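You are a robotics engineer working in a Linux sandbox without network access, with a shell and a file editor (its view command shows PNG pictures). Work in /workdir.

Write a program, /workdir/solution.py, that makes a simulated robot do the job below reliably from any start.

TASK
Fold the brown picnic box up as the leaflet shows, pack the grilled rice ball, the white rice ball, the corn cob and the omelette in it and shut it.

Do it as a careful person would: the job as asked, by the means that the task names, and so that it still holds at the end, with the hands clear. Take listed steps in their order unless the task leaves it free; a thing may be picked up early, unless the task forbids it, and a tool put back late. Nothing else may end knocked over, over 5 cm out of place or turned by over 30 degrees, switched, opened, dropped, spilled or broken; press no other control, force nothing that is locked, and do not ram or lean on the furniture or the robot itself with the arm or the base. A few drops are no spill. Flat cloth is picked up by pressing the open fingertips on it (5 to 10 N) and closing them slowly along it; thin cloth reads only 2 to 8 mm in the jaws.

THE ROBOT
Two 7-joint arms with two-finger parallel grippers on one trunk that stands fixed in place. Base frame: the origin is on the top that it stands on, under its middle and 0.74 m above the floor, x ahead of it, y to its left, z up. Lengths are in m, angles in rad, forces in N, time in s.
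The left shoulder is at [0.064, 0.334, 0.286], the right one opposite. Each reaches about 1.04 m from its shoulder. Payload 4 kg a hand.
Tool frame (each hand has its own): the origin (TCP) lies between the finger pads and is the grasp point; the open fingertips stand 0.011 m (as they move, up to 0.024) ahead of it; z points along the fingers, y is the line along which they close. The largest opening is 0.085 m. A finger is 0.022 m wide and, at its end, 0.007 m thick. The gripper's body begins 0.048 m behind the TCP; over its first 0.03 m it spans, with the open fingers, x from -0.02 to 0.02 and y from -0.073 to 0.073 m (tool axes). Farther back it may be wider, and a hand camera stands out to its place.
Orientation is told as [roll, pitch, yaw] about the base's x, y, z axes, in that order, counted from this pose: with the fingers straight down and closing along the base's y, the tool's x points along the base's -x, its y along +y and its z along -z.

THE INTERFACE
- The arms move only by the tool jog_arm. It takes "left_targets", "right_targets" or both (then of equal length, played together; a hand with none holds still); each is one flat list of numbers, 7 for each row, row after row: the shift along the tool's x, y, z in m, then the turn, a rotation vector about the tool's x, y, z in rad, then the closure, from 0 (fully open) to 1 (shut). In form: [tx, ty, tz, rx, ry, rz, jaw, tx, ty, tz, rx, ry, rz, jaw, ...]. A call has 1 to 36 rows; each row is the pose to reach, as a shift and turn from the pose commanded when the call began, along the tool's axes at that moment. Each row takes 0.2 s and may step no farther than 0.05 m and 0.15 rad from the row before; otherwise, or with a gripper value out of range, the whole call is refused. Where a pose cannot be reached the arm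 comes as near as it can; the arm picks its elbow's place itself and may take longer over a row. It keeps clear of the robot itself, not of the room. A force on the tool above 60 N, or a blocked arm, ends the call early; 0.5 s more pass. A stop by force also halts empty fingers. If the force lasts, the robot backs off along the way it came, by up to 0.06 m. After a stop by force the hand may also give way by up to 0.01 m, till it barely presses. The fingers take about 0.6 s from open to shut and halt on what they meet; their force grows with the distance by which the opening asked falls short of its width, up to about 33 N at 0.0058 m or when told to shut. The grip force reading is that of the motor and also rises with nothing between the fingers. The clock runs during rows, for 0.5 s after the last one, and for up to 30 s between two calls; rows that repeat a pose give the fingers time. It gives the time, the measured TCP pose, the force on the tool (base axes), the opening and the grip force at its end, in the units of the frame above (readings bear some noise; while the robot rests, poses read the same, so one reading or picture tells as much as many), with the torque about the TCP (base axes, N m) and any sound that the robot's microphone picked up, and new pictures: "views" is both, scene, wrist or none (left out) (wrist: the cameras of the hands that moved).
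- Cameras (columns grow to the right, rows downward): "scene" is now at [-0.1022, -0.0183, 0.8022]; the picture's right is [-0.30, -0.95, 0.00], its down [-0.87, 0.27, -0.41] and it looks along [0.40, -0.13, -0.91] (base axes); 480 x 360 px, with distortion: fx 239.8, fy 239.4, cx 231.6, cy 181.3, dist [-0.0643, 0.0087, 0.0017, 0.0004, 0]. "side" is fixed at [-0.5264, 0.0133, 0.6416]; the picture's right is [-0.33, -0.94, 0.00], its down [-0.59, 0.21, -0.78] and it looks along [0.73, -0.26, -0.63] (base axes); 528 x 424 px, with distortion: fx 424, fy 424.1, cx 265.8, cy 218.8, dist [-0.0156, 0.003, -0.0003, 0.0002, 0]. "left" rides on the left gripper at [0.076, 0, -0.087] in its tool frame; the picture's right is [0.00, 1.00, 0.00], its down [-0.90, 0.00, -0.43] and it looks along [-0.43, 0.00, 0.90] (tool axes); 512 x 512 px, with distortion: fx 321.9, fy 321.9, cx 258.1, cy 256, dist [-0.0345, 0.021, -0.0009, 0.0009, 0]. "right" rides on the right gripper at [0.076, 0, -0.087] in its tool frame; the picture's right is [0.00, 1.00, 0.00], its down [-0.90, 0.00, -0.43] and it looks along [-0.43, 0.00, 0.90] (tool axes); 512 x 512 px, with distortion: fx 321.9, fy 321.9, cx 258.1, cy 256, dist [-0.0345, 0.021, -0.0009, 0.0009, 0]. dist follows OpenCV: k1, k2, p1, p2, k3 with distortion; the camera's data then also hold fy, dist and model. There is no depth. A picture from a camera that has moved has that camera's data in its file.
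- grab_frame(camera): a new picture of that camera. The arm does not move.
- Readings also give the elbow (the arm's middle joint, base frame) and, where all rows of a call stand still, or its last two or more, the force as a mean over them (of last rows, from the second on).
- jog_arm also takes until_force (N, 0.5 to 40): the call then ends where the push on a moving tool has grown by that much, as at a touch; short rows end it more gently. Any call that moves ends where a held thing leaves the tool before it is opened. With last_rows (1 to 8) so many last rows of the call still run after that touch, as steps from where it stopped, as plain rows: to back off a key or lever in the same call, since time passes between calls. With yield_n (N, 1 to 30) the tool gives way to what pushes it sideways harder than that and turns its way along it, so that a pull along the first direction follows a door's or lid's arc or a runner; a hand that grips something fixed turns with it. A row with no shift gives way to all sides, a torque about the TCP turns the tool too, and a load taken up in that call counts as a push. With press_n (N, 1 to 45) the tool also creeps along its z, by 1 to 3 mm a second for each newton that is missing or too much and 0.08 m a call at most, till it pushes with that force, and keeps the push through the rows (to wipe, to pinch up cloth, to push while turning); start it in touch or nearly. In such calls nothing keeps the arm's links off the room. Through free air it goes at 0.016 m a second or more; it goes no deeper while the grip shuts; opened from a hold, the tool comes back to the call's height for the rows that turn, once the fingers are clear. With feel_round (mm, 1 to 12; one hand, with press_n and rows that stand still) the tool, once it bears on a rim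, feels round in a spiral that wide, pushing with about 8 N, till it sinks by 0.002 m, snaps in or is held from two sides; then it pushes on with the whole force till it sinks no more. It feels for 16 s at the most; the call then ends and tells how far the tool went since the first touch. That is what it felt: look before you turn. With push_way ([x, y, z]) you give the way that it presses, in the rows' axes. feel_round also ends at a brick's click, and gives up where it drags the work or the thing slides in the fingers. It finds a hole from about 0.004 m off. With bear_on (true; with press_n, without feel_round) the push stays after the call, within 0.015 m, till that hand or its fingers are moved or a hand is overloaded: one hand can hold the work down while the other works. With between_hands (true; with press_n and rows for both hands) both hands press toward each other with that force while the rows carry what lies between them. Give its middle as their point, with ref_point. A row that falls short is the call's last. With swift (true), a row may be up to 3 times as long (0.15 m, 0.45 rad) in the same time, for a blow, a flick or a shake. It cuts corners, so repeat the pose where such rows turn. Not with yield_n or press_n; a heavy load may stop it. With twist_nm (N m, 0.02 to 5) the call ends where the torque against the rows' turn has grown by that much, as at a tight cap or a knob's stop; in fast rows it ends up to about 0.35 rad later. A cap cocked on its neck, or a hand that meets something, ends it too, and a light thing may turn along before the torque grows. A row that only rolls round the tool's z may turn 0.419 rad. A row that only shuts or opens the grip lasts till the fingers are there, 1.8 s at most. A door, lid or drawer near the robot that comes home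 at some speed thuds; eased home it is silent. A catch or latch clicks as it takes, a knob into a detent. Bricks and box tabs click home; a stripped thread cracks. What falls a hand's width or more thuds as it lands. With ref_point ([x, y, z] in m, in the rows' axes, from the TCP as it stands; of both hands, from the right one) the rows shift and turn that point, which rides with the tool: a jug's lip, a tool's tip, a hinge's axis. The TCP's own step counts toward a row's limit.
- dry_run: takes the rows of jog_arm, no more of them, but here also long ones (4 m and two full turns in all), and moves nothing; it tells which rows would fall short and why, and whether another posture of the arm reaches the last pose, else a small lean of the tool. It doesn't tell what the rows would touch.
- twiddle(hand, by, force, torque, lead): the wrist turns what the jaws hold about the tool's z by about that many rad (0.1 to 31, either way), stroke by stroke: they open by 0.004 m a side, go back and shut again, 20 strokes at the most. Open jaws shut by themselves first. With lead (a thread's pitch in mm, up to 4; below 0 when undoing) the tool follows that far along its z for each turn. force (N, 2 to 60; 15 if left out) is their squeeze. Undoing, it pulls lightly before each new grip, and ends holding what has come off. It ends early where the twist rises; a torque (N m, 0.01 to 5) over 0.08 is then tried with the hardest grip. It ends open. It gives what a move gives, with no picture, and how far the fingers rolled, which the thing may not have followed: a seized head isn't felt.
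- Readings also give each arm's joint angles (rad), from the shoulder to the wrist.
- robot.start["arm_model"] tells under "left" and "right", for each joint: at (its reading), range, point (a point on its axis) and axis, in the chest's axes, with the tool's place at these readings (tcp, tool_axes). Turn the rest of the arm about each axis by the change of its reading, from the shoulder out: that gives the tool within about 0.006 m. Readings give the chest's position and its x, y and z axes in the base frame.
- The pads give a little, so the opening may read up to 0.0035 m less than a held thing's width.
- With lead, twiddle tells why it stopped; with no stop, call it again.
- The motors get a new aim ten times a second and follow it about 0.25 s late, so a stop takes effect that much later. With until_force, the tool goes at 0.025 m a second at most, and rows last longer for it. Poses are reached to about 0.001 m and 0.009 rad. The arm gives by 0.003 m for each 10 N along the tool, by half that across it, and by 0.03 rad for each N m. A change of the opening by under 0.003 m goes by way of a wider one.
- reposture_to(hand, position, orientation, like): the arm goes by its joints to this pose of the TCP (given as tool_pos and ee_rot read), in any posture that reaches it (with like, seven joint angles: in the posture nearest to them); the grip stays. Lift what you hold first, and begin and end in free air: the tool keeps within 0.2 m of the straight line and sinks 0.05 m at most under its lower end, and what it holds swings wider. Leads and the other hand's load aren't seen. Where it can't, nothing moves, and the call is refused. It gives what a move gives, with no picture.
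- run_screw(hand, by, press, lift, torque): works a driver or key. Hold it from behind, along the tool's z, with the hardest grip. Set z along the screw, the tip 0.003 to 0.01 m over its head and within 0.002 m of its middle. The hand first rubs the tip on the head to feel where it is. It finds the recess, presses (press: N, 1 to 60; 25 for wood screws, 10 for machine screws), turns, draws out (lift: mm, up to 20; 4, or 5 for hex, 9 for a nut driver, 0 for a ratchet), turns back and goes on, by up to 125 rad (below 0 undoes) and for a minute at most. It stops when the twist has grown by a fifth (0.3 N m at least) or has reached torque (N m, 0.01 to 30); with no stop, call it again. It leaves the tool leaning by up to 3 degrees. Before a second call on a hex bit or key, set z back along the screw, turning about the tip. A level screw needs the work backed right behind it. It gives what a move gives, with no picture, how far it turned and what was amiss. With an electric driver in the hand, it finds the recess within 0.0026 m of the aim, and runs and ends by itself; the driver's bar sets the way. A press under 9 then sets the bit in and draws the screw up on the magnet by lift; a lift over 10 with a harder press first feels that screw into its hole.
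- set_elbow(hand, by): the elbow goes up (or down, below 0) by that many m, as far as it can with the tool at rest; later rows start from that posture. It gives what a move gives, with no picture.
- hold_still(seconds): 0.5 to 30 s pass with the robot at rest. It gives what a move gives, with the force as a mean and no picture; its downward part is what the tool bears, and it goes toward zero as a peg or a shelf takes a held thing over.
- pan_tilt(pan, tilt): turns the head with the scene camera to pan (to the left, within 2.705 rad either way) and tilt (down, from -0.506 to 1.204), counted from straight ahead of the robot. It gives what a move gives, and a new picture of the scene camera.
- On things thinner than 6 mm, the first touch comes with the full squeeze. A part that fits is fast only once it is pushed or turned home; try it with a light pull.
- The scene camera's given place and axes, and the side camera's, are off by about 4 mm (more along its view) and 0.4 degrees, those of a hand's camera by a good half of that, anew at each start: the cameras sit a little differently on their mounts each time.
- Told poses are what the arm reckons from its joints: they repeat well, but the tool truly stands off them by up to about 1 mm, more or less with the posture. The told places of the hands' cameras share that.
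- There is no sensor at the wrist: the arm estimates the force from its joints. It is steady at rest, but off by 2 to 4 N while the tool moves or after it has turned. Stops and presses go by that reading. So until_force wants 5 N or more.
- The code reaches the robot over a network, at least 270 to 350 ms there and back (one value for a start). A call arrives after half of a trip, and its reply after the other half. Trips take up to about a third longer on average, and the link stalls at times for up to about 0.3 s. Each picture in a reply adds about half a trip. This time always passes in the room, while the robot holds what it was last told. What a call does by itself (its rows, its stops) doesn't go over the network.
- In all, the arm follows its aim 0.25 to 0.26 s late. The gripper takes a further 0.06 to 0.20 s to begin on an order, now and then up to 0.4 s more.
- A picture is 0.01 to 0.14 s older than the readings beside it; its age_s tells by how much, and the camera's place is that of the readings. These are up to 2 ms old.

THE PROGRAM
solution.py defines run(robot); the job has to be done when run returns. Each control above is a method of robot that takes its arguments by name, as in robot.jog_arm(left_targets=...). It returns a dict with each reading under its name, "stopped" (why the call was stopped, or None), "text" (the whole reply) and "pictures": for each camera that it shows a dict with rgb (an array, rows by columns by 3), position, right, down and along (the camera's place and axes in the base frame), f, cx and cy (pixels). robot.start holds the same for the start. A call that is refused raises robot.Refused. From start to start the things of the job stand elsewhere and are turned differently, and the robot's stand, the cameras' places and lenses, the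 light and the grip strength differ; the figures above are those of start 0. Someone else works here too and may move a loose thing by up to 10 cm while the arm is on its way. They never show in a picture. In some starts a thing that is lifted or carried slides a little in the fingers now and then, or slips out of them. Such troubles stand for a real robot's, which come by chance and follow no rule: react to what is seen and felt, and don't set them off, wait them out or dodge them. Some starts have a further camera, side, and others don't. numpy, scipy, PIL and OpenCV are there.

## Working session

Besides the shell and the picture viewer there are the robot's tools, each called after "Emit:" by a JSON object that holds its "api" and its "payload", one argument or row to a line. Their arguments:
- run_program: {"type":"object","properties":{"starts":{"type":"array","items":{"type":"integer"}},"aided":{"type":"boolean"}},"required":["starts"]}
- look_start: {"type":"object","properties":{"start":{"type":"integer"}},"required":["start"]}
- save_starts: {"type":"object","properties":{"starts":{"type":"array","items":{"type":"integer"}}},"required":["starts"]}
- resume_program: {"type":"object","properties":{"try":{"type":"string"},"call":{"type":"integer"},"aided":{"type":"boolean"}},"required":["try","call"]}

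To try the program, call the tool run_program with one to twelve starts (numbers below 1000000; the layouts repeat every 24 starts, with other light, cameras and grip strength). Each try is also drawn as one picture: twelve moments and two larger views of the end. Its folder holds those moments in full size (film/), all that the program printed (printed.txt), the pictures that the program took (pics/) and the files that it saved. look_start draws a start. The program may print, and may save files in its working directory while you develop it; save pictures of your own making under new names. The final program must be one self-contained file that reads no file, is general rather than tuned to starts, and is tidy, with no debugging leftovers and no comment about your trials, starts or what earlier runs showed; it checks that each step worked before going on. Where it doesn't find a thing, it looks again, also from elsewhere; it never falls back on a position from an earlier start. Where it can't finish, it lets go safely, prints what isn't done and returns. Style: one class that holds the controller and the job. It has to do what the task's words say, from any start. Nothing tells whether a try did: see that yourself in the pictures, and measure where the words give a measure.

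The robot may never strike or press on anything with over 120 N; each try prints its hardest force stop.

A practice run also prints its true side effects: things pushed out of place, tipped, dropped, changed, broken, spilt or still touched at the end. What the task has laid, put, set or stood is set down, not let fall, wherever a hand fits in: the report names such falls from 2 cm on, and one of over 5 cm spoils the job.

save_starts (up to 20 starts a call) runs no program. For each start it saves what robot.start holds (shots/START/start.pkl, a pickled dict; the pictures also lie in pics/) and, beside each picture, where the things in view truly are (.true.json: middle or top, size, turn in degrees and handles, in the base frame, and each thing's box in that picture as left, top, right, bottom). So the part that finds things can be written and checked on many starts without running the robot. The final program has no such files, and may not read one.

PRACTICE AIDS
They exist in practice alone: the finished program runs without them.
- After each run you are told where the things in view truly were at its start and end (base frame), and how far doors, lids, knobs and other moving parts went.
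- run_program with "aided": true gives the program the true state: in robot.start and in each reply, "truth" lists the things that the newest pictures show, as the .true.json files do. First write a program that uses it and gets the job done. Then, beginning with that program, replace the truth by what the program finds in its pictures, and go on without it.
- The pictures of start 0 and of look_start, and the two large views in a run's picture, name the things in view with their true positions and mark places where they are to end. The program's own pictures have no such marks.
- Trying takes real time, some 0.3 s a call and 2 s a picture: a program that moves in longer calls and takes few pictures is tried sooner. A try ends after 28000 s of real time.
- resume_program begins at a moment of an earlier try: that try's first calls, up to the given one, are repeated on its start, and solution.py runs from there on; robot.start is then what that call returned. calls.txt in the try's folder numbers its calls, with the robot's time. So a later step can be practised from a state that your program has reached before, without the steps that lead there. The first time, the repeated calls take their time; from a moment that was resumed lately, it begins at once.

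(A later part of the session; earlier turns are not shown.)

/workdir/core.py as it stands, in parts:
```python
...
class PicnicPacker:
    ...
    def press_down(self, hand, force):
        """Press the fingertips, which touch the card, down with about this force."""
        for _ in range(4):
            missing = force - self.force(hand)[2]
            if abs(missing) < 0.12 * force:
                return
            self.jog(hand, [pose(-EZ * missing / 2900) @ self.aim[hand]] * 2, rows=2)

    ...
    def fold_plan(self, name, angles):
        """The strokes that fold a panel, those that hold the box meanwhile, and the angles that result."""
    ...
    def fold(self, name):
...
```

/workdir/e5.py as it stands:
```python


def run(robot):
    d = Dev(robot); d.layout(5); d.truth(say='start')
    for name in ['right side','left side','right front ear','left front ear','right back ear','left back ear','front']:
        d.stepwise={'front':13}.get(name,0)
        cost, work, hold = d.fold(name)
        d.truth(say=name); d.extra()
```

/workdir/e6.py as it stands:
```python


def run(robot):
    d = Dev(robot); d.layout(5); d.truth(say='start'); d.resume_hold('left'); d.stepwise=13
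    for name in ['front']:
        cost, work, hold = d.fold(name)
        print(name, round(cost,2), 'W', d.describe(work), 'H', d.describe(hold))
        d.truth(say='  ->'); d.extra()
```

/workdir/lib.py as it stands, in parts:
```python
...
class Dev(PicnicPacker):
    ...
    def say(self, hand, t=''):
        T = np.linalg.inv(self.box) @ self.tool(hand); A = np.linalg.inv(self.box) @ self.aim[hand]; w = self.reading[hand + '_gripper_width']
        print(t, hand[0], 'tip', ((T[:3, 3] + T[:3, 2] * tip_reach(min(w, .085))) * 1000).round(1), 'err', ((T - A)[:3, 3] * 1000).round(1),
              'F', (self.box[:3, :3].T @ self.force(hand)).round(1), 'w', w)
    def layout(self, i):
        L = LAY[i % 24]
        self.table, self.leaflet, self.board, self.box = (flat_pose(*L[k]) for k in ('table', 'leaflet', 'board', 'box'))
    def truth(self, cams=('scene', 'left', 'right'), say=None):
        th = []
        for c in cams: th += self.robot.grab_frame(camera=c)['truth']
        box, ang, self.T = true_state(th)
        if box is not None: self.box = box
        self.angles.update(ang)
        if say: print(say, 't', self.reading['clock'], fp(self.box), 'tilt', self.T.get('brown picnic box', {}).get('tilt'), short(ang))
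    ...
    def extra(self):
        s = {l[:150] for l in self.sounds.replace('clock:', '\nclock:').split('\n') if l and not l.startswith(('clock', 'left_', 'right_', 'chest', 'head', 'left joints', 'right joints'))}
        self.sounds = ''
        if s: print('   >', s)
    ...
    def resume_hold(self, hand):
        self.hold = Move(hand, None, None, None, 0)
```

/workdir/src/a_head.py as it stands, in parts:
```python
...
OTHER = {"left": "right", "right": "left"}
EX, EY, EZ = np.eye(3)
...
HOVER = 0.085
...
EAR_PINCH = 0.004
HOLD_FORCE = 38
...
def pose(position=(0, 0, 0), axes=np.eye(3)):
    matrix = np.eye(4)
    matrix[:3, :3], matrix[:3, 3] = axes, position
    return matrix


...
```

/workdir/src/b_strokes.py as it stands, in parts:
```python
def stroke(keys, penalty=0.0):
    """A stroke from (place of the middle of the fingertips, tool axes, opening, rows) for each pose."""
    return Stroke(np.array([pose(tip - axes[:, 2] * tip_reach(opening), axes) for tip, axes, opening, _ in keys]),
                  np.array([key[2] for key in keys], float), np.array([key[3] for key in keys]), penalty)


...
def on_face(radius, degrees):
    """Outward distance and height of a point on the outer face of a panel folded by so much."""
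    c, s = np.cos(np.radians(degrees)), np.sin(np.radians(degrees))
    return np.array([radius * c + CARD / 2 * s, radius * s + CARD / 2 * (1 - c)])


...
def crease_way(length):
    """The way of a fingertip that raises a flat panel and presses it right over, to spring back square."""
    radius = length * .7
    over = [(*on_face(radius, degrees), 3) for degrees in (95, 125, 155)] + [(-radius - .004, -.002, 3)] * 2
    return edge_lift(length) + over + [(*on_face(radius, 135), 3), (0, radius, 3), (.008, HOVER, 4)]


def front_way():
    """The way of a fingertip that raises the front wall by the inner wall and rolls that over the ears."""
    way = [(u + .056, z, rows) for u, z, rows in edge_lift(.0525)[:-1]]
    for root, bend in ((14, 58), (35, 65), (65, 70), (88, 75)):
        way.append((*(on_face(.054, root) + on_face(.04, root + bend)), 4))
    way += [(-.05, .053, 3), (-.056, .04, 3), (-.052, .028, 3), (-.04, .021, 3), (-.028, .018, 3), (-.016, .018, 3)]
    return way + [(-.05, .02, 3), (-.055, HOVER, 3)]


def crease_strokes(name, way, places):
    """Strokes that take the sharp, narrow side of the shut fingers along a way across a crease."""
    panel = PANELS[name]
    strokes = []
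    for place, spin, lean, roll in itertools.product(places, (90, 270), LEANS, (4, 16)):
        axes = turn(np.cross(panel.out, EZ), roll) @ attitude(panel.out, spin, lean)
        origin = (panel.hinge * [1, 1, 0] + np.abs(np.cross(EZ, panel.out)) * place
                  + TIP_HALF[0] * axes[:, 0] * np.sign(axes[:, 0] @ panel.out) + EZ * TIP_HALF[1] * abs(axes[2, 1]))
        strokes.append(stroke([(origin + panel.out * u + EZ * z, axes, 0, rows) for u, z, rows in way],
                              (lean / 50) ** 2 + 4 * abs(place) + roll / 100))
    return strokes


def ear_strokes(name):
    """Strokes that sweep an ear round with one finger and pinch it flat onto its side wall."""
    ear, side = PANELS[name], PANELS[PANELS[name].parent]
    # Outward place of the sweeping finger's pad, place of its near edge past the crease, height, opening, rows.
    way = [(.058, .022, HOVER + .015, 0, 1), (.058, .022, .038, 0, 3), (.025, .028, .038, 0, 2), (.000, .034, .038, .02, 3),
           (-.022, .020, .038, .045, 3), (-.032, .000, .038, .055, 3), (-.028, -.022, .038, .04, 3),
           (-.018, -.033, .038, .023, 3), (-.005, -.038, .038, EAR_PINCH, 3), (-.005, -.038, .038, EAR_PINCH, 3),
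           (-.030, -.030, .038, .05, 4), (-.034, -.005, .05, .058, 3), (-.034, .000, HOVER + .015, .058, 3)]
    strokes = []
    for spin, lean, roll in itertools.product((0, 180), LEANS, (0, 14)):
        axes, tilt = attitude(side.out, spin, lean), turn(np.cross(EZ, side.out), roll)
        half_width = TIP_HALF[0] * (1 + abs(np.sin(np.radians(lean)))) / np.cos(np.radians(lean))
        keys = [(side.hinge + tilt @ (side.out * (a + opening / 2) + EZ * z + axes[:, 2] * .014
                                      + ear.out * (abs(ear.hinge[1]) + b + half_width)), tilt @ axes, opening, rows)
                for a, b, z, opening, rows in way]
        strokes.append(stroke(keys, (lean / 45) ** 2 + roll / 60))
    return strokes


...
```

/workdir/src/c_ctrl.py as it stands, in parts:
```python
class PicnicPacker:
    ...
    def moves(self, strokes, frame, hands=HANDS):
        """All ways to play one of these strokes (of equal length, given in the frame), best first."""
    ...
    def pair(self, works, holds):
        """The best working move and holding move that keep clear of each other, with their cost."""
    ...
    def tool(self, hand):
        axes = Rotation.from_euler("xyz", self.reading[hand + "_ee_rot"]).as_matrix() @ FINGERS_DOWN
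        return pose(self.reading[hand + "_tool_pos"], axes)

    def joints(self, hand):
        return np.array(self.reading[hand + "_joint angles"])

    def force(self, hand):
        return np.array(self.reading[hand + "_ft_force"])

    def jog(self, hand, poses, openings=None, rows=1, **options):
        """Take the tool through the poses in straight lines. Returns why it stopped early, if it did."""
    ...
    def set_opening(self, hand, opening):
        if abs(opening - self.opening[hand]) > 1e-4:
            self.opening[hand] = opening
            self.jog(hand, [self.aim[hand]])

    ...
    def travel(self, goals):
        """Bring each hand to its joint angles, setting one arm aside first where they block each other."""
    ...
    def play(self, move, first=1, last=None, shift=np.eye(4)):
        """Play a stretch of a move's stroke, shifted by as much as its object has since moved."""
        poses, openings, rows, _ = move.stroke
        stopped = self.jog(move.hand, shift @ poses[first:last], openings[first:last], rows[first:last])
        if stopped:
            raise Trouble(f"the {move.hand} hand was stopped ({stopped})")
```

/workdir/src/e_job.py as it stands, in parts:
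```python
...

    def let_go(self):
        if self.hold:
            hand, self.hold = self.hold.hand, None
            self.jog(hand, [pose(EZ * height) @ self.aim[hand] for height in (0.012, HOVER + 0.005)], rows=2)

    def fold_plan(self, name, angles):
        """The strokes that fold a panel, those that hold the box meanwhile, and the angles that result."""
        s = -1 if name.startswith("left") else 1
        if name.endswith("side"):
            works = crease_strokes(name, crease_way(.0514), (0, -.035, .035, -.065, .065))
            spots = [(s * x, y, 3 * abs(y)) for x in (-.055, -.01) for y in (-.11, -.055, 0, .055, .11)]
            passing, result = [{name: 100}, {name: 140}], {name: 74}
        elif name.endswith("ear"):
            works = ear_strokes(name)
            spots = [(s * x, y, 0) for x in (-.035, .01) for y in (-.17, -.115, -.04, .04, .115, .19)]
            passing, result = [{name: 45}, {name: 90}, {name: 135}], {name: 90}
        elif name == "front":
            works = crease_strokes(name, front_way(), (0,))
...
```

Emit:
{"api": "run_program", "payload": {
  "starts": [5],
  "aided": true
}}

```text
start 5: the program crashed; ended at 270 s after 125 calls; force stops 1, the hardest at 64 N; side effects: picnic is still touched; picnic inner is still touched; picture: runs/021_start5/film.png
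truly, at the start (base frame, m): brown picnic box middle [0.32, -0.366, 0.002], turned 67.0 degrees; grilled rice ball middle [0.591, -0.538, 0.025], turned 5.0 degrees; brown picnic box inside top [0.318, -0.365, 0.003], turned 67.0 degrees; white rice ball middle [0.662, -0.392, 0.025], turned -33.0 degrees; corn cob middle [0.626, -0.469, 0.026], turned -25.0 degrees; omelette middle [0.693, -0.322, 0.023], turned -19.0 degrees; leaflet middle [0.484, -0.069, 0.133], turned -47.0 degrees; brown picnic box inner wall middle [0.476, -0.431, 0.002], turned to -0.0 degrees (shut 90.0, open 0.0); brown picnic box wall top middle [0.45, -0.42, 0.002], turned to -0.0 degrees (shut 90.0, open 0.0); brown picnic box left front ear middle [0.38, -0.513, 0.002], turned to -0.0 degrees (shut 90.0, open 0.0); brown picnic box front wall middle [0.423, -0.409, 0.002], turned to -0.0 degrees (shut 90.0, open 0.0); pale serving board middle [0.642, -0.433, 0.006], turned -25.0 degrees; brown picnic box left side middle [0.276, -0.469, 0.002], turned to 0.0 degrees (shut 90.0, open 0.0); brown picnic box right front ear middle [0.467, -0.306, 0.002], turned to -0.0 degrees (shut 90.0, open 0.0); brown picnic box right side middle [0.363, -0.262, 0.002], turned to 0.0 degrees (shut 90.0, open 0.0); brown picnic box left back ear middle [0.173, -0.426, 0.002], turned to 0.0 degrees (shut 90.0, open 0.0)
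truly, at the end (base frame, m): brown picnic box middle [0.324, -0.38, 0.002], turned 67.0 degrees; grilled rice ball middle [0.591, -0.538, 0.025], turned 5.0 degrees; brown picnic box inside top [0.322, -0.38, 0.003], turned 67.0 degrees; white rice ball middle [0.662, -0.392, 0.025], turned -33.0 degrees; corn cob middle [0.626, -0.469, 0.026], turned -25.0 degrees; omelette middle [0.693, -0.322, 0.023], turned -19.0 degrees; brown picnic box inner wall middle [0.376, -0.402, 0.057], turned to 71.8 degrees (shut 90.0, open 0.0); brown picnic box wall top middle [0.4, -0.412, 0.056], turned to 18.9 degrees (shut 90.0, open 0.0); brown picnic box back wall middle [0.22, -0.337, 0.002], turned to 0.2 degrees (shut 90.0, open 0.0); brown picnic box right back ear middle [0.271, -0.29, 0.032], turned to 88.1 degrees (shut 90.0, open 0.0); brown picnic box front wall middle [0.402, -0.413, 0.027], turned to 93.1 degrees (shut 90.0, open 0.0); brown picnic box left back ear middle [0.222, -0.406, 0.032], turned to 88.6 degrees (shut 90.0, open 0.0); brown picnic box left front ear middle [0.368, -0.468, 0.032], turned to 107.9 degrees (shut 90.0, open 0.0); brown picnic box right front ear middle [0.417, -0.35, 0.032], turned to 107.5 degrees (shut 90.0, open 0.0); brown picnic box left side middle [0.289, -0.464, 0.027], turned to 79.7 degrees (shut 90.0, open 0.0); brown picnic box right side middle [0.359, -0.296, 0.027], turned to 79.5 degrees (shut 90.0, open 0.0)
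truly, parts that move: brown picnic box inner wall turns from 90 (shut) to 0 (open) degrees: -0 at the start, -0 to 71.8 on the way, 71.8 at the end; brown picnic box wall top turns from 90 (shut) to 0 (open) degrees: -0 at the start, -0 to 20.1 on the way, 18.9 at the end; brown picnic box left front ear turns from 90 (shut) to 0 (open) degrees: -0 at the start, -36.7 to 115 on the way, 107.9 at the end; brown picnic box front wall turns from 90 (shut) to 0 (open) degrees: -0 at the start, -0 to 94.6 on the way, 93.1 at the end; brown picnic box left side turns from 90 (shut) to 0 (open) degrees: 0 at the start, 0 to 82.1 on the way, 79.7 at the end; brown picnic box right front ear turns from 90 (shut) to 0 (open) degrees: -0 at the start, -25.9 to 110.8 on the way, 107.5 at the end; brown picnic box right side turns from 90 (shut) to 0 (open) degrees: 0 at the start, 0 to 79.5 on the way, 79.5 at the end; brown picnic box left back ear turns from 90 (shut) to 0 (open) degrees: 0 at the start, -36.6 to 88.8 on the way, 88.6 at the end
start t 0.0 (319.6,-365.9,67.3) tilt 0 
right side t 61.1 (319.0,-369.2,68.2) tilt 0 rbe=-26 rfe=-26 rs=80
left side t 106.1 (325.1,-368.6,67.5) tilt 0 lbe=-37 lfe=-37 ls=82 rbe=-24 rfe=-25 rs=79
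right front ear t 134.2 (322.3,-371.1,67.8) tilt 0 lbe=-35 rbe=-24 rfe=90 rs=79
left front ear t 165.7 (323.0,-373.1,67.6) tilt 0 lbe=-35 lfe=90 ls=82 rbe=-24 rs=79
right back ear t 189.5 (323.1,-372.9,67.7) tilt 0 lfe=90 ls=82 rbe=88 rfe=90 rs=73
left back ear t 222.6 (325.1,-376.3,67.2) tilt 0 lbe=89 lfe=90 ls=78 rbe=88 rfe=90 rs=73
13 [  6. -92.  85.] F [ 3. -7.  3.] w 0.0 (324.0,-379.9,67.1) front=68 inner=55 ridge=11
14 [  6. -61.  74.] F [ 3. -7.  4.] w 0.0 (324.1,-380.2,67.2) front=91 inner=58 lfe=95 rfe=100
15 [  6. -55.  67.] F [  8. -19.  32.] w 0.0 (324.1,-380.3,67.3) front=94 inner=64 lfe=114 ridge=17 rfe=109 rs=77
16 [  5. -52.  60.] F [  9. -20.  51.] w 0.0 (324.0,-380.3,67.2) inner=69 ridge=20 rfe=111 rs=79
Traceback (most recent call last):
  File "solution.py", line 790, in run
    cost, work, hold = d.fold(name)
                       ~~~~~~^^^^^^
  File "solution.py", line 713, in fold
    self.play(work, shift=shift)
    ~~~~~~~~~^^^^^^^^^^^^^^^^^^^
  File "solution.py", line 777, in play
    super().play(move, k, k + 1, shift)
    ~~~~~~~~~~~~^^^^^^^^^^^^^^^^^^^^^^^
  File "solution.py", line 649, in play
    raise Trouble(f"the {move.hand} hand was stopped ({stopped})")
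<run_path>.Trouble: the right hand was stopped (stopped in row 3 (right hand): the force on the tool passed its limit at 64 N (the readings are from after the stop); the commanded pose is now the measured one)
```

```bash
cd /workdir && python3 - <<'EOF'
p='/workdir/src/b_strokes.py'; s=open(p).read()
a=s.index('    for root, bend in ((14'); b=s.index('    return way + [(-.05, .02')
s=s[:a]+'''    for root, bend in ((14, 58), (35, 65), (60, 75), (72, 88)):
        way.append((*(on_face(.054, root) + on_face(.04, root + bend)), 4))
    way += [(-.025, .053, 3), (-.025, .046, 3), (-.028, .039, 3), (-.04, .028, 3), (-.038, .021, 3), (-.028, .018, 3),
            (-.016, .018, 3)]
'''+s[b:]
open(p,'w').write(s)
EOF
./mk e6.py; grep -n "22[0-4]\.. s" runs/021*/calls.txt
```

```text
91:91 222.6 s jog_arm
92:92 223.0 s grab_frame
93:93 223.5 s grab_frame
94:94 224.0 s grab_frame
```

Emit:
{"api": "resume_program", "payload": {
  "try": "021_start5",
  "call": 94,
  "aided": true
}}

```text
start 5: the program crashed; ended at 277 s after 39 calls; force stops 1, the hardest at 64 N; side effects: picnic is still touched; picnic inner is still touched; picture: runs/022_start5/film.png
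truly, at the start (base frame, m): brown picnic box middle [0.32, -0.366, 0.002], turned 67.0 degrees; grilled rice ball middle [0.591, -0.538, 0.025], turned 5.0 degrees; brown picnic box inside top [0.318, -0.365, 0.003], turned 67.0 degrees; white rice ball middle [0.662, -0.392, 0.025], turned -33.0 degrees; corn cob middle [0.626, -0.469, 0.026], turned -25.0 degrees; omelette middle [0.693, -0.322, 0.023], turned -19.0 degrees; leaflet middle [0.484, -0.069, 0.133], turned -47.0 degrees; brown picnic box inner wall middle [0.476, -0.431, 0.002], turned to -0.0 degrees (shut 90.0, open 0.0); brown picnic box wall top middle [0.45, -0.42, 0.002], turned to -0.0 degrees (shut 90.0, open 0.0); brown picnic box left front ear middle [0.38, -0.513, 0.002], turned to -0.0 degrees (shut 90.0, open 0.0); brown picnic box front wall middle [0.423, -0.409, 0.002], turned to -0.0 degrees (shut 90.0, open 0.0); pale serving board middle [0.642, -0.433, 0.006], turned -25.0 degrees; brown picnic box left side middle [0.276, -0.469, 0.002], turned to 0.0 degrees (shut 90.0, open 0.0); brown picnic box right front ear middle [0.467, -0.306, 0.002], turned to -0.0 degrees (shut 90.0, open 0.0); brown picnic box right side middle [0.363, -0.262, 0.002], turned to 0.0 degrees (shut 90.0, open 0.0); brown picnic box left back ear middle [0.173, -0.426, 0.002], turned to 0.0 degrees (shut 90.0, open 0.0)
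truly, at the end (base frame, m): brown picnic box middle [0.324, -0.381, 0.002], turned 67.0 degrees; grilled rice ball middle [0.591, -0.538, 0.025], turned 5.0 degrees; brown picnic box inside top [0.323, -0.38, 0.003], turned 67.0 degrees; white rice ball middle [0.662, -0.392, 0.025], turned -33.0 degrees; corn cob middle [0.626, -0.469, 0.026], turned -25.0 degrees; omelette middle [0.693, -0.322, 0.023], turned -19.0 degrees; brown picnic box inner wall middle [0.38, -0.404, 0.054], turned to 92.4 degrees (shut 90.0, open 0.0); brown picnic box wall top middle [0.403, -0.414, 0.056], turned to 9.4 degrees (shut 90.0, open 0.0); brown picnic box back wall middle [0.221, -0.337, 0.002], turned to 0.3 degrees (shut 90.0, open 0.0); brown picnic box right back ear middle [0.27, -0.292, 0.03], turned to 88.2 degrees (shut 90.0, open 0.0); brown picnic box front wall middle [0.404, -0.414, 0.027], turned to 90.5 degrees (shut 90.0, open 0.0); brown picnic box left back ear middle [0.223, -0.405, 0.031], turned to 88.7 degrees (shut 90.0, open 0.0); brown picnic box left front ear middle [0.377, -0.469, 0.031], turned to 90.8 degrees (shut 90.0, open 0.0); brown picnic box right front ear middle [0.418, -0.354, 0.03], turned to 103.8 degrees (shut 90.0, open 0.0); brown picnic box right side middle [0.359, -0.298, 0.027], turned to 82.8 degrees (shut 90.0, open 0.0); brown picnic box left side middle [0.289, -0.464, 0.027], turned to 82.4 degrees (shut 90.0, open 0.0)
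truly, parts that move: brown picnic box inner wall turns from 90 (shut) to 0 (open) degrees: -0 at the start, -0 to 92.5 on the way, 92.4 at the end; brown picnic box wall top turns from 90 (shut) to 0 (open) degrees: -0 at the start, -0 to 12.9 on the way, 9.4 at the end; brown picnic box left front ear turns from 90 (shut) to 0 (open) degrees: -0 at the start, -36.7 to 93.2 on the way, 90.8 at the end; brown picnic box front wall turns from 90 (shut) to 0 (open) degrees: -0 at the start, -0 to 90.5 on the way, 90.5 at the end; brown picnic box left side turns from 90 (shut) to 0 (open) degrees: 0 at the start, 0 to 82.4 on the way, 82.4 at the end; brown picnic box right front ear turns from 90 (shut) to 0 (open) degrees: -0 at the start, -25.9 to 108.3 on the way, 103.8 at the end; brown picnic box right side turns from 90 (shut) to 0 (open) degrees: 0 at the start, 0 to 82.8 on the way, 82.8 at the end; brown picnic box left back ear turns from 90 (shut) to 0 (open) degrees: 0 at the start, -36.6 to 88.8 on the way, 88.7 at the end
start t 224.0 (325.1,-376.3,67.2) tilt 0 lbe=89 lfe=90 ls=78 rbe=88 rfe=90 rs=73
13 [  6. -98.  82.] F [ 4. -7.  6.] w 0.0 (323.0,-380.0,67.1) front=61 inner=61 ridge=13
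14 [  6. -77.  73.] F [ 3. -7.  5.] w 0.0 (323.4,-380.2,67.1) front=74 inner=74
15 [  6. -67.  65.] F [ 0.  2. 29.] w 0.0 (323.3,-380.4,67.1) front=82 inner=83 ridge=10 rfe=102 rs=75
16 [  6. -64.  61.] F [-2.  7. 37.] w 0.0 (323.9,-380.6,67.2) front=84 inner=89 ridge=8 rfe=106 rs=78
17 [  6. -63.  58.] F [ 0.  5. 47.] w 0.0 (323.9,-380.6,67.2) inner=92 rfe=107 rs=81
Traceback (most recent call last):
  File "solution.py", line 790, in run
    cost, work, hold = d.fold(name)
                       ~~~~~~^^^^^^
  File "solution.py", line 714, in fold
    self.play(work, shift=shift)
    ~~~~~~~~~^^^^^^^^^^^^^^^^^^^
  File "solution.py", line 778, in play
    super().play(move, k, k + 1, shift)
    ~~~~~~~~~~~~^^^^^^^^^^^^^^^^^^^^^^^
  File "solution.py", line 650, in play
    raise Trouble(f"the {move.hand} hand was stopped ({stopped})")
<run_path>.Trouble: the right hand was stopped (stopped in row 3 (right hand): the force on the tool passed its limit at 64 N (the readings are from after the stop); the commanded pose is now the measured one)
```

```bash
cd /workdir
python3 - <<'EOF'
p='/workdir/src/b_strokes.py'; s=open(p).read()
s=s.replace('''    radius = length * .7
    over = [(*on_face(radius, degrees), 3) for degrees in (95, 125, 155)] + [(-radius - .004, -.002, 3)] * 2
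''','''    radius = length - .012
    over = [(*on_face(radius, degrees), 3) for degrees in (95, 125, 150, 170)]
''')
a=s.index("           (-.022, .020"); b=s.index("    strokes = []\n    for spin, lean, roll in")
s=s[:a]+'''           (-.022, .020, .038, .038, 3), (-.032, .000, .038, .043, 3), (-.028, -.022, .038, .032, 3),
           (-.018, -.033, .038, .019, 3), (-.008, -.038, .038, EAR_PINCH, 3), (-.008, -.038, .038, EAR_PINCH, 3),
           (-.030, -.030, .038, .034, 4), (-.034, -.005, .05, .045, 3), (-.034, .000, HOVER + .015, .045, 3)]
'''+s[b:]
open(p,'w').write(s)
p='/workdir/src/e_job.py'; s=open(p).read()
s=s.replace('''        self.play(work, shift=shift)
''','''        if name.endswith(("side", "wing", "flap")):
            self.play(work, last=-3, shift=shift)
            self.flatten(work.hand)
            self.play(work, first=-3, shift=shift)
        else:
            self.play(work, shift=shift)
''')
s=s.replace('''    def let_go(self):''','''    def flatten(self, hand):
        """Press until the fingertips are really as low as they were aimed."""
        goal = self.aim[hand][2, 3]
        for _ in range(6):
            self.say(hand, 'flat')
            step = min(self.tool(hand)[2, 3] - goal + 0.002, (34 - self.force(hand)[2]) / 2900)
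            if self.tool(hand)[2, 3] < goal + 0.001:
                return
            self.jog(hand, [pose(-EZ * step) @ self.aim[hand]] * 2, rows=2)

    def let_go(self):''')
open(p,'w').write(s)
EOF
./mk e5.py
```

```text
(no output)
```

Emit:
{"api": "run_program", "payload": {
  "starts": [5],
  "aided": true
}}

```text
start 5: the program ran to its end; ended at 310 s after 168 calls; force stops 0; side effects: picnic is still touched; picture: runs/023_start5/film.png
truly, at the start (base frame, m): brown picnic box middle [0.32, -0.366, 0.002], turned 67.0 degrees; grilled rice ball middle [0.591, -0.538, 0.025], turned 5.0 degrees; brown picnic box inside top [0.318, -0.365, 0.003], turned 67.0 degrees; white rice ball middle [0.662, -0.392, 0.025], turned -33.0 degrees; corn cob middle [0.626, -0.469, 0.026], turned -25.0 degrees; omelette middle [0.693, -0.322, 0.023], turned -19.0 degrees; leaflet middle [0.484, -0.069, 0.133], turned -47.0 degrees; brown picnic box inner wall middle [0.476, -0.431, 0.002], turned to -0.0 degrees (shut 90.0, open 0.0); brown picnic box wall top middle [0.45, -0.42, 0.002], turned to -0.0 degrees (shut 90.0, open 0.0); brown picnic box left front ear middle [0.38, -0.513, 0.002], turned to -0.0 degrees (shut 90.0, open 0.0); brown picnic box front wall middle [0.423, -0.409, 0.002], turned to -0.0 degrees (shut 90.0, open 0.0); pale serving board middle [0.642, -0.433, 0.006], turned -25.0 degrees; brown picnic box left side middle [0.276, -0.469, 0.002], turned to 0.0 degrees (shut 90.0, open 0.0); brown picnic box right front ear middle [0.467, -0.306, 0.002], turned to -0.0 degrees (shut 90.0, open 0.0); brown picnic box right side middle [0.363, -0.262, 0.002], turned to 0.0 degrees (shut 90.0, open 0.0); brown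 picnic box left back ear middle [0.173, -0.426, 0.002], turned to 0.0 degrees (shut 90.0, open 0.0)
truly, at the end (base frame, m): brown picnic box middle [0.33, -0.4, 0.001], turned 77.0 degrees; grilled rice ball middle [0.591, -0.538, 0.025], turned 5.0 degrees; brown picnic box inside top [0.329, -0.399, 0.003], turned 77.0 degrees; white rice ball middle [0.662, -0.392, 0.025], turned -33.0 degrees; corn cob middle [0.626, -0.469, 0.026], turned -25.0 degrees; omelette middle [0.693, -0.322, 0.023], turned -19.0 degrees; brown picnic box back wall middle [0.221, -0.374, 0.001], turned to 0.2 degrees (shut 90.0, open 0.0); brown picnic box right back ear middle [0.24, -0.295, 0.027], turned to 4.8 degrees (shut 90.0, open 0.0); brown picnic box right side middle [0.349, -0.318, 0.027], turned to 96.1 degrees (shut 90.0, open 0.0); brown picnic box left back ear middle [0.202, -0.458, 0.027], turned to -4.9 degrees (shut 90.0, open 0.0); brown picnic box left side middle [0.311, -0.481, 0.027], turned to 96.3 degrees (shut 90.0, open 0.0); brown picnic box front wall middle [0.44, -0.425, 0.002], turned to 0.6 degrees (shut 90.0, open 0.0); brown picnic box right front ear middle [0.459, -0.343, 0.027], turned to -1.8 degrees (shut 90.0, open 0.0); brown picnic box lid middle [0.117, -0.35, 0.002], turned to -0.1 degrees (shut 90.0, open 0.0); brown picnic box left front ear middle [0.419, -0.511, 0.027], turned to -8.7 degrees (shut 90.0, open 0.0); brown picnic box wall top middle [0.468, -0.432, 0.002], turned to 0.5 degrees (shut 90.0, open 0.0)
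truly, parts that move: brown picnic box inner wall turns from 90 (shut) to 0 (open) degrees: -0 at the start, -0 to 45.7 on the way, 28 at the end; brown picnic box wall top turns from 90 (shut) to 0 (open) degrees: -0 at the start, -0 to 13.7 on the way, 0.5 at the end; brown picnic box left front ear turns from 90 (shut) to 0 (open) degrees: -0 at the start, -78.9 to -0 on the way, -8.7 at the end; brown picnic box front wall turns from 90 (shut) to 0 (open) degrees: -0 at the start, -0.1 to 2.3 on the way, 0.6 at the end; brown picnic box left side turns from 90 (shut) to 0 (open) degrees: 0 at the start, 0 to 161.8 on the way, 96.3 at the end; brown picnic box right front ear turns from 90 (shut) to 0 (open) degrees: -0 at the start, -78.9 to -0 on the way, -1.8 at the end; brown picnic box right side turns from 90 (shut) to 0 (open) degrees: 0 at the start, 0 to 161.5 on the way, 96.1 at the end; brown picnic box left back ear turns from 90 (shut) to 0 (open) degrees: 0 at the start, -78.9 to 0.7 on the way, -4.9 at the end
start t 0.0 (319.6,-365.9,67.3) tilt 0 
flat l tip [62.9 63.5 23.7] err [ 3.7 -1.5 13. ] F [15.7 -0.6 18.9] w 0.0
flat l tip [58.7 63.1 16.1] err [-0.2 -1.8 10.6] F [ 7.  -1.4 15.9] w 0.0
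flat l tip [58.4 63.4 15.4] err [-0.5 -1.5 16.1] F [10.1 -0.  22.6] w 0.0
flat l tip [58.2 63.4 15. ] err [-0.7 -1.6 19.6] F [13.3  1.6 29.4] w 0.0
flat l tip [58.2 63.4 14.9] err [-0.7 -1.6 21.1] F [14.2  2.9 30.4] w 0.0
flat l tip [58.1 63.2 14.9] err [-0.6 -1.7 22.4] F [11.6  2.5 31.6] w 0.0
right side t 58.8 (319.3,-368.5,67.9) tilt 0 rbe=-42 rfe=-45 rs=96
flat r tip [-62.8   0.7  22.6] err [-3.7  0.6 10.8] F [-6.6  1.4 31.1] w 0.0
flat r tip [-59.5   0.7  16.4] err [-0.5  0.6  5.6] F [ 0.6  1.  16.4] w 0.0
flat r tip [-59.3   0.7  15.2] err [-0.4  0.6 10.5] F [-1.4  2.6 29.6] w 0.0
flat r tip [-59.3   0.6  15. ] err [-0.5  0.5 11.8] F [-0.1  2.7 34.7] w 0.0
flat r tip [-59.4   0.5  15. ] err [-0.5  0.4 11.5] F [ 0.2  2.5 33.4] w 0.0
flat r tip [-59.4   0.5  15. ] err [-0.5  0.4 11.8] F [ 0.3  2.6 33.5] w 0.0
left side t 115.0 (324.4,-368.8,70.1) tilt 0 lbe=-45 lfe=-45 ls=96 rbe=-42 rfe=-44 rs=96
right front ear t 141.8 (318.4,-372.6,71.2) tilt 0 inner=1 lbe=-45 rbe=-42 rs=96
left front ear t 172.8 (322.6,-372.6,71.2) tilt 0 inner=1 lbe=-44 lfe=-9 ls=96 rbe=-42 rs=96
right back ear t 198.8 (333.4,-394.2,76.3) tilt 1 back=-3 inner=1 lfe=-9 ls=96 ridge=1 rbe=5 rfe=-2 rs=96
left back ear t 232.9 (331.8,-393.0,76.0) tilt 0 inner=1 lbe=-5 lfe=-9 ls=96 ridge=1 rbe=5 rfe=-2 rs=96
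13 [  7. -98.  80.] F [ 3. -6.  2.] w 0.0 (329.0,-398.5,76.8) inner=28
14 [  7. -78.  70.] F [ 3. -5.  3.] w 0.0 (329.4,-398.7,76.7) 
15 [  8. -71.  54.] F [ 3. -5.  3.] w 0.0 (329.6,-398.8,76.7) 
16 [  8. -71.  47.] F [ 3. -5.  2.] w 0.0 (329.7,-398.8,76.8) 
17 [  8. -68.  40.] F [ 2. -4.  3.] w 0.0 (329.7,-399.0,76.8) 
18 [  8. -55.  29.] F [ 4. -4.  3.] w 0.0 (329.9,-399.1,76.8) 
19 [  8. -57.  22.] F [ 3. -5.  2.] w 0.0 (330.0,-399.3,76.8) 
20 [  8. -68.  19.] F [ 3. -4.  2.] w 0.0 (330.0,-399.5,76.8) 
21 [  8. -80.  19.] F [ 3. -3.  1.] w 0.0 (330.0,-399.5,76.8) 
22 [  8. -45.  22.] F [ 3. -4.  2.] w 0.0 (330.1,-399.5,76.9) 
23 [  8. -41.  86.] F [ 4. -4.  2.] w 0.0 (330.2,-399.5,76.9) 
front t 306.6 (330.2,-399.6,76.9) tilt 0 lbe=-5 lfe=-9 ls=96 rbe=5 rfe=-2 rs=96
```

```bash
cd /workdir && cat > e6.py <<'EOF'


def run(robot):
    d = Dev(robot); d.layout(5); d.truth()
    name='left side'
    works, holds, result = d.fold_plan(name, d.angles)
    cost, work, hold = d.pair(d.moves(works, d.box), d.moves(holds[:1000], d.box))
    for move in (hold, work): d.set_opening(move.hand, 0)
    d.travel({hold.hand: hold.joints[0], work.hand: work.joints[0]})
    d.play(hold); d.press_down(hold.hand, HOLD_FORCE); d.play(work,last=13)
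    h=work.hand; ref=work.stroke.poses[12]; out=-d.box[:3,0]; r=.0394
    def P(u,z):
        u0,z0=on_face(r,95); return pose(out*(u-u0)+EZ*(z-z0))@ref
    def ang():
        d.angles={}
        for c in (h,OTHER[h],'scene'):
            d.truth((c,))
            if name in d.angles: return d.angles[name]
    def away(): d.jog(h,[P(*on_face(r,a)) for a in (100,70,50)],0,2)
    for dwell in (0,0,2,5,15,30):
        d.jog(h,[P(*on_face(r,a)) for a in (95,115,135)],0,2)
        pk=None
        if dwell: pk=ang(); d.robot.hold_still(seconds=dwell)
        away(); print('dwell',dwell,'peak',pk,'rest',ang())
    d.robot.hold_still(seconds=30); print('later',ang())
    d.jog(h,[P(.03,.07),P(-.025,.07),P(-.025,.035)],0,2)
    for u in (0,.006,.012,.018):
        d.jog(h,[P(u-.006,.025)],0,3); pk=ang(); d.jog(h,[P(-.025,.03)],0,3); print('reverse',pk,'rest',ang())
    d.jog(h,[P(-.025,.07),P(.05,.07),P(.05,.02),P(.03,.025)],0,2)
    for a in (90,105,120,135):
        d.jog(h,[P(*on_face(r,b)) for b in (75,90,a)],0,2); pk=ang(); d.jog(h,[P(*on_face(r,b)) for b in (90,70,50)],0,2); print('again',pk,'rest',ang())
EOF
./mk e6.py
```

```text
(no output)
```

Emit:
{"api": "run_program", "payload": {
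  "starts": [5],
  "aided": true
}}

```text
start 5: the program ran to its end; ended at 197 s after 78 calls; force stops 0; side effects: picnic is still touched; picture: runs/024_start5/film.png
truly, at the start (base frame, m): brown picnic box middle [0.32, -0.366, 0.002], turned 67.0 degrees; grilled rice ball middle [0.591, -0.538, 0.025], turned 5.0 degrees; brown picnic box inside top [0.318, -0.365, 0.003], turned 67.0 degrees; white rice ball middle [0.662, -0.392, 0.025], turned -33.0 degrees; corn cob middle [0.626, -0.469, 0.026], turned -25.0 degrees; omelette middle [0.693, -0.322, 0.023], turned -19.0 degrees; leaflet middle [0.484, -0.069, 0.133], turned -47.0 degrees; brown picnic box inner wall middle [0.476, -0.431, 0.002], turned to -0.0 degrees (shut 90.0, open 0.0); brown picnic box wall top middle [0.45, -0.42, 0.002], turned to -0.0 degrees (shut 90.0, open 0.0); brown picnic box left front ear middle [0.38, -0.513, 0.002], turned to -0.0 degrees (shut 90.0, open 0.0); brown picnic box front wall middle [0.423, -0.409, 0.002], turned to -0.0 degrees (shut 90.0, open 0.0); pale serving board middle [0.642, -0.433, 0.006], turned -25.0 degrees; brown picnic box left side middle [0.276, -0.469, 0.002], turned to 0.0 degrees (shut 90.0, open 0.0); brown picnic box right front ear middle [0.467, -0.306, 0.002], turned to -0.0 degrees (shut 90.0, open 0.0); brown picnic box right side middle [0.363, -0.262, 0.002], turned to 0.0 degrees (shut 90.0, open 0.0); brown picnic box left back ear middle [0.173, -0.426, 0.002], turned to 0.0 degrees (shut 90.0, open 0.0)
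truly, at the end (base frame, m): brown picnic box middle [0.325, -0.372, 0.002], turned 68.0 degrees; grilled rice ball middle [0.591, -0.538, 0.025], turned 5.0 degrees; brown picnic box inside top [0.324, -0.372, 0.003], turned 68.0 degrees; white rice ball middle [0.662, -0.392, 0.025], turned -33.0 degrees; corn cob middle [0.626, -0.469, 0.026], turned -25.0 degrees; omelette middle [0.693, -0.322, 0.023], turned -19.0 degrees; brown picnic box left side middle [0.291, -0.457, 0.027], turned to 78.4 degrees (shut 90.0, open 0.0); brown picnic box right side middle [0.368, -0.268, 0.002], turned to 0.2 degrees (shut 90.0, open 0.0); brown picnic box left front ear middle [0.395, -0.5, 0.026], turned to -1.1 degrees (shut 90.0, open 0.0); brown picnic box right back ear middle [0.264, -0.226, 0.002], turned to 0.2 degrees (shut 90.0, open 0.0); brown picnic box back wall middle [0.221, -0.33, 0.002], turned to 0.1 degrees (shut 90.0, open 0.0); brown picnic box right front ear middle [0.472, -0.311, 0.002], turned to 0.0 degrees (shut 90.0, open 0.0); brown picnic box front wall middle [0.429, -0.415, 0.002], turned to 0.0 degrees (shut 90.0, open 0.0); brown picnic box left back ear middle [0.187, -0.415, 0.026], turned to -1.1 degrees (shut 90.0, open 0.0); brown picnic box wall top middle [0.456, -0.426, 0.002], turned to -0.0 degrees (shut 90.0, open 0.0); brown picnic box inner wall middle [0.482, -0.436, 0.002], turned to -0.0 degrees (shut 90.0, open 0.0)
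truly, parts that move: brown picnic box inner wall turns from 90 (shut) to 0 (open) degrees: -0 at the start, -0 to -0 on the way, -0 at the end; brown picnic box wall top turns from 90 (shut) to 0 (open) degrees: -0 at the start, -0 to -0 on the way, -0 at the end; brown picnic box left front ear turns from 90 (shut) to 0 (open) degrees: -0 at the start, -1.1 to -0 on the way, -1.1 at the end; brown picnic box front wall turns from 90 (shut) to 0 (open) degrees: -0 at the start, -0 to -0 on the way, 0 at the end; brown picnic box left side turns from 90 (shut) to 0 (open) degrees: 0 at the start, 0 to 134.8 on the way, 78.4 at the end; brown picnic box right front ear turns from 90 (shut) to 0 (open) degrees: -0 at the start, -0 to -0 on the way, 0 at the end; brown picnic box right side turns from 90 (shut) to 0 (open) degrees: 0 at the start, 0 to 0.2 on the way, 0.2 at the end; brown picnic box left back ear turns from 90 (shut) to 0 (open) degrees: 0 at the start, -1.1 to 0.1 on the way, -1.1 at the end
dwell 0 peak None rest 66.0
dwell 0 peak None rest 69.7
dwell 2 peak 132.0 rest 76.7
dwell 5 peak 133.1 rest 79.0
dwell 15 peak 134.1 rest 79.8
dwell 30 peak 133.8 rest 79.8
later 79.7
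reverse 59.5 rest 64.0
reverse 51.7 rest 64.0
reverse 43.9 rest 63.9
reverse 37.9 rest 61.5
again 94.5 rest 77.2
again 108.1 rest 77.2
again 121.7 rest 77.2
again 134.8 rest 78.4
```

```bash
cd /workdir
python3 - <<'EOF'
p='/workdir/src/b_strokes.py'; s=open(p).read()
s=s.replace('''def front_way():''','''def side_way():
    """The way that creases a side wall, then eases it back so that its ears will swing clear of the floor."""
    return crease_way(.0514)[:-1] + [(.008, .062, 2), (-.038, .062, 2), (-.038, .038, 2), (-.018, .038, 3),
                                     (-.018, .038, 2), (-.03, .04, 2), (-.03, HOVER, 2)]


def front_way():''')
a=s.index("           (-.022, .020"); b=s.index("    strokes = []\n    for spin, lean, roll in")
s=s[:a]+'''           (-.022, .020, .038, .040, 3), (-.032, .000, .038, .046, 3), (-.028, -.022, .038, .036, 3),
           (-.018, -.033, .038, .023, 3), (-.007, -.038, .038, EAR_PINCH, 3), (-.007, -.038, .038, EAR_PINCH, 3),
           (-.030, -.030, .038, .030, 4), (-.034, -.012, .038, .034, 3), (-.034, .000, .046, .034, 3),
           (-.034, .000, .06, .044, 2), (-.034, .000, HOVER + .015, .044, 2)]
'''+s[b:]
open(p,'w').write(s)
p='/workdir/src/e_job.py'; s=open(p).read()
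s=s.replace("crease_way(.0514)","side_way()").replace("last=-3","last=16").replace("first=-3","first=16")
a=s.index("    def flatten"); b=s.index("    def let_go")
s=s[:a]+s[b:]
s=s.replace("self.flatten(work.hand)","self.press_down(work.hand, 28)\n            self.robot.hold_still(seconds=6)")
open(p,'w').write(s)
EOF
./mk e5.py
```

```text
(no output)
```

Emit:
{"api": "run_program", "payload": {
  "starts": [5],
  "aided": true
}}

```text
start 5: the program ran to its end; ended at 311 s after 163 calls; force stops 0; side effects: picnic is still touched; picture: runs/025_start5/film.png
truly, at the start (base frame, m): brown picnic box middle [0.32, -0.366, 0.002], turned 67.0 degrees; grilled rice ball middle [0.591, -0.538, 0.025], turned 5.0 degrees; brown picnic box inside top [0.318, -0.365, 0.003], turned 67.0 degrees; white rice ball middle [0.662, -0.392, 0.025], turned -33.0 degrees; corn cob middle [0.626, -0.469, 0.026], turned -25.0 degrees; omelette middle [0.693, -0.322, 0.023], turned -19.0 degrees; leaflet middle [0.484, -0.069, 0.133], turned -47.0 degrees; brown picnic box inner wall middle [0.476, -0.431, 0.002], turned to -0.0 degrees (shut 90.0, open 0.0); brown picnic box wall top middle [0.45, -0.42, 0.002], turned to -0.0 degrees (shut 90.0, open 0.0); brown picnic box left front ear middle [0.38, -0.513, 0.002], turned to -0.0 degrees (shut 90.0, open 0.0); brown picnic box front wall middle [0.423, -0.409, 0.002], turned to -0.0 degrees (shut 90.0, open 0.0); pale serving board middle [0.642, -0.433, 0.006], turned -25.0 degrees; brown picnic box left side middle [0.276, -0.469, 0.002], turned to 0.0 degrees (shut 90.0, open 0.0); brown picnic box right front ear middle [0.467, -0.306, 0.002], turned to -0.0 degrees (shut 90.0, open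 0.0); brown picnic box right side middle [0.363, -0.262, 0.002], turned to 0.0 degrees (shut 90.0, open 0.0); brown picnic box left back ear middle [0.173, -0.426, 0.002], turned to 0.0 degrees (shut 90.0, open 0.0)
truly, at the end (base frame, m): brown picnic box middle [0.335, -0.379, 0.001], turned 71.0 degrees; grilled rice ball middle [0.591, -0.538, 0.025], turned 5.0 degrees; brown picnic box inside top [0.333, -0.379, 0.003], turned 71.0 degrees; white rice ball middle [0.662, -0.392, 0.025], turned -33.0 degrees; corn cob middle [0.626, -0.469, 0.026], turned -25.0 degrees; omelette middle [0.693, -0.322, 0.023], turned -19.0 degrees; brown picnic box right back ear middle [0.276, -0.298, 0.026], turned to 89.9 degrees (shut 90.0, open 0.0); brown picnic box back wall middle [0.229, -0.342, 0.002], turned to 0.3 degrees (shut 90.0, open 0.0); brown picnic box left back ear middle [0.237, -0.407, 0.028], turned to 90.3 degrees (shut 90.0, open 0.0); brown picnic box inner wall middle [0.43, -0.413, 0.062], turned to 82.7 degrees (shut 90.0, open 0.0); brown picnic box right side middle [0.364, -0.299, 0.027], turned to 91.7 degrees (shut 90.0, open 0.0); brown picnic box left side middle [0.306, -0.462, 0.027], turned to 88.5 degrees (shut 90.0, open 0.0); brown picnic box left front ear middle [0.395, -0.462, 0.028], turned to 88.8 degrees (shut 90.0, open 0.0); brown picnic box wall top middle [0.448, -0.419, 0.045], turned to 10.7 degrees (shut 90.0, open 0.0); brown picnic box front wall middle [0.432, -0.414, 0.022], turned to 52.0 degrees (shut 90.0, open 0.0); brown picnic box right front ear middle [0.432, -0.354, 0.026], turned to 89.6 degrees (shut 90.0, open 0.0)
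truly, parts that move: brown picnic box inner wall turns from 90 (shut) to 0 (open) degrees: -0 at the start, -0 to 140.6 on the way, 82.7 at the end; brown picnic box wall top turns from 90 (shut) to 0 (open) degrees: -0 at the start, -0.1 to 25.9 on the way, 10.7 at the end; brown picnic box left front ear turns from 90 (shut) to 0 (open) degrees: -0 at the start, -74.4 to 100.8 on the way, 88.8 at the end; brown picnic box front wall turns from 90 (shut) to 0 (open) degrees: -0 at the start, -0.2 to 90.7 on the way, 52 at the end; brown picnic box left side turns from 90 (shut) to 0 (open) degrees: 0 at the start, 0 to 159.6 on the way, 88.5 at the end; brown picnic box right front ear turns from 90 (shut) to 0 (open) degrees: -0 at the start, -78.9 to 97.5 on the way, 89.6 at the end; brown picnic box right side turns from 90 (shut) to 0 (open) degrees: 0 at the start, 0 to 161.5 on the way, 91.7 at the end; brown picnic box left back ear turns from 90 (shut) to 0 (open) degrees: 0 at the start, -74.3 to 90.5 on the way, 90.3 at the end
start t 0.0 (319.6,-365.9,67.3) tilt 0 
right side t 66.1 (320.0,-368.3,66.8) tilt 0 rbe=-45 rfe=-45 rs=83
left side t 109.8 (326.8,-369.8,68.2) tilt 0 lbe=-40 lfe=-41 ls=83 rbe=-45 rfe=-44 rs=84
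right front ear t 142.1 (325.6,-372.6,68.1) tilt 0 lbe=-40 ridge=1 rbe=-45 rfe=90 rs=86
left front ear t 175.0 (327.5,-372.1,69.1) tilt 0 lbe=-40 lfe=90 ls=89 ridge=1 rbe=-45 rs=86
right back ear t 204.9 (327.1,-371.6,69.1) tilt 0 inner=1 lfe=90 ls=89 ridge=1 rbe=90 rfe=90 rs=91
left back ear t 235.9 (328.8,-371.3,69.9) tilt 0 lbe=90 lfe=90 ls=92 rbe=90 rs=91
13 [  7. -98.  83.] F [ 0. -3.  2.] w 0.0 (326.5,-376.2,69.3) front=62 inner=60 ridge=13
14 [  7. -78.  74.] F [-3. -0.  3.] w 0.0 (326.7,-376.2,69.3) front=73 inner=73
15 [  7. -72.  59.] F [-1. -1.  5.] w 0.0 (326.8,-376.2,69.3) front=77 inner=96
16 [  7. -72.  54.] F [-2. -0. 11.] w 0.0 (326.7,-376.3,69.3) inner=111
17 [  7. -71.  53.] F [-2. -2. 26.] w 0.0 (326.7,-376.6,69.3) inner=113
18 [  6. -53.  37.] F [-3.  5.  3.] w 0.0 (326.9,-376.8,69.5) front=90 inner=137 ridge=10
19 [  7. -55.  28.] F [-3.  5. 11.] w 0.0 (327.1,-376.8,69.5) inner=141
20 [  7. -56.  27.] F [-4. 18. 15.] w 0.0 (329.9,-378.0,69.9) ridge=15
21 [  7. -60.  26.] F [-2. 24. 13.] w 0.0 (335.0,-379.5,70.6) inner=135 ridge=26
22 [  5. -39.  27.] F [-2. -3.  8.] w 0.0 (335.0,-379.5,70.6) front=52 inner=83 ls=89 ridge=11
23 [  5. -34.  89.] F [-1.  1. -1.] w 0.0 (335.0,-379.4,70.6) 
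front t 307.3 (335.0,-379.4,70.6) tilt 0 front=52 inner=83 lbe=90 lfe=89 ls=88 ridge=11 rbe=90 rfe=90 rs=92
```

```bash
cd /workdir
python3 - <<'EOF'
p='/workdir/src/b_strokes.py'; s=open(p).read()
a=s.index('def front_way'); b=s.index('def crease_strokes')
s=s[:a]+'''def front_way():
    """The way of a fingertip that raises the front wall by the inner wall and rolls that over the ears."""
    length = .1085
    way = [(length + .008, HOVER, 1), (length + .008, .005, 1), (length + .006, -.002, 2), (length - .01, -.002, 4)]
    way += [(*on_face(length - press, degrees), rows)
            for degrees, press, rows in ((0, .01, 1), (10, .011, 6), (25, .011, 5), (42, .01, 5))]
    way += [(length - .004, .055, 3), (length + .005, .02, 3)]
    way += [(*(on_face(length - .005, degrees) - [0, .018]), 4) for degrees in (25, 50, 75)]
    way += [(*(on_face(.037, degrees) + [0, .052]), 4) for degrees in (110, 145)]
    way += [(-.042, .054, 3), (-.054, .051, 2), (-.054, .04, 3), (-.05, .028, 3), (-.04, .019, 3), (-.02, .017, 4)]
    return way + [(-.05, .02, 3), (-.055, HOVER, 3)]


'''+s[b:]
open(p,'w').write(s)
EOF
sed -i "s/d.stepwise=13/d.stepwise=5/" e6.py; cat > e6.py <<'EOF'


def run(robot):
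    d = Dev(robot); d.layout(5); d.truth(say='start'); d.resume_hold('left'); d.stepwise=5
    for name in ['front']:
        cost, work, hold = d.fold(name)
        d.truth(say='  ->'); d.extra()
EOF
./mk e6.py; grep -n " 23[5-8]\.. s" runs/025*/calls.txt
```

```text
98:98 235.9 s jog_arm
99:99 236.3 s grab_frame
100:100 236.8 s grab_frame
101:101 237.3 s grab_frame
```

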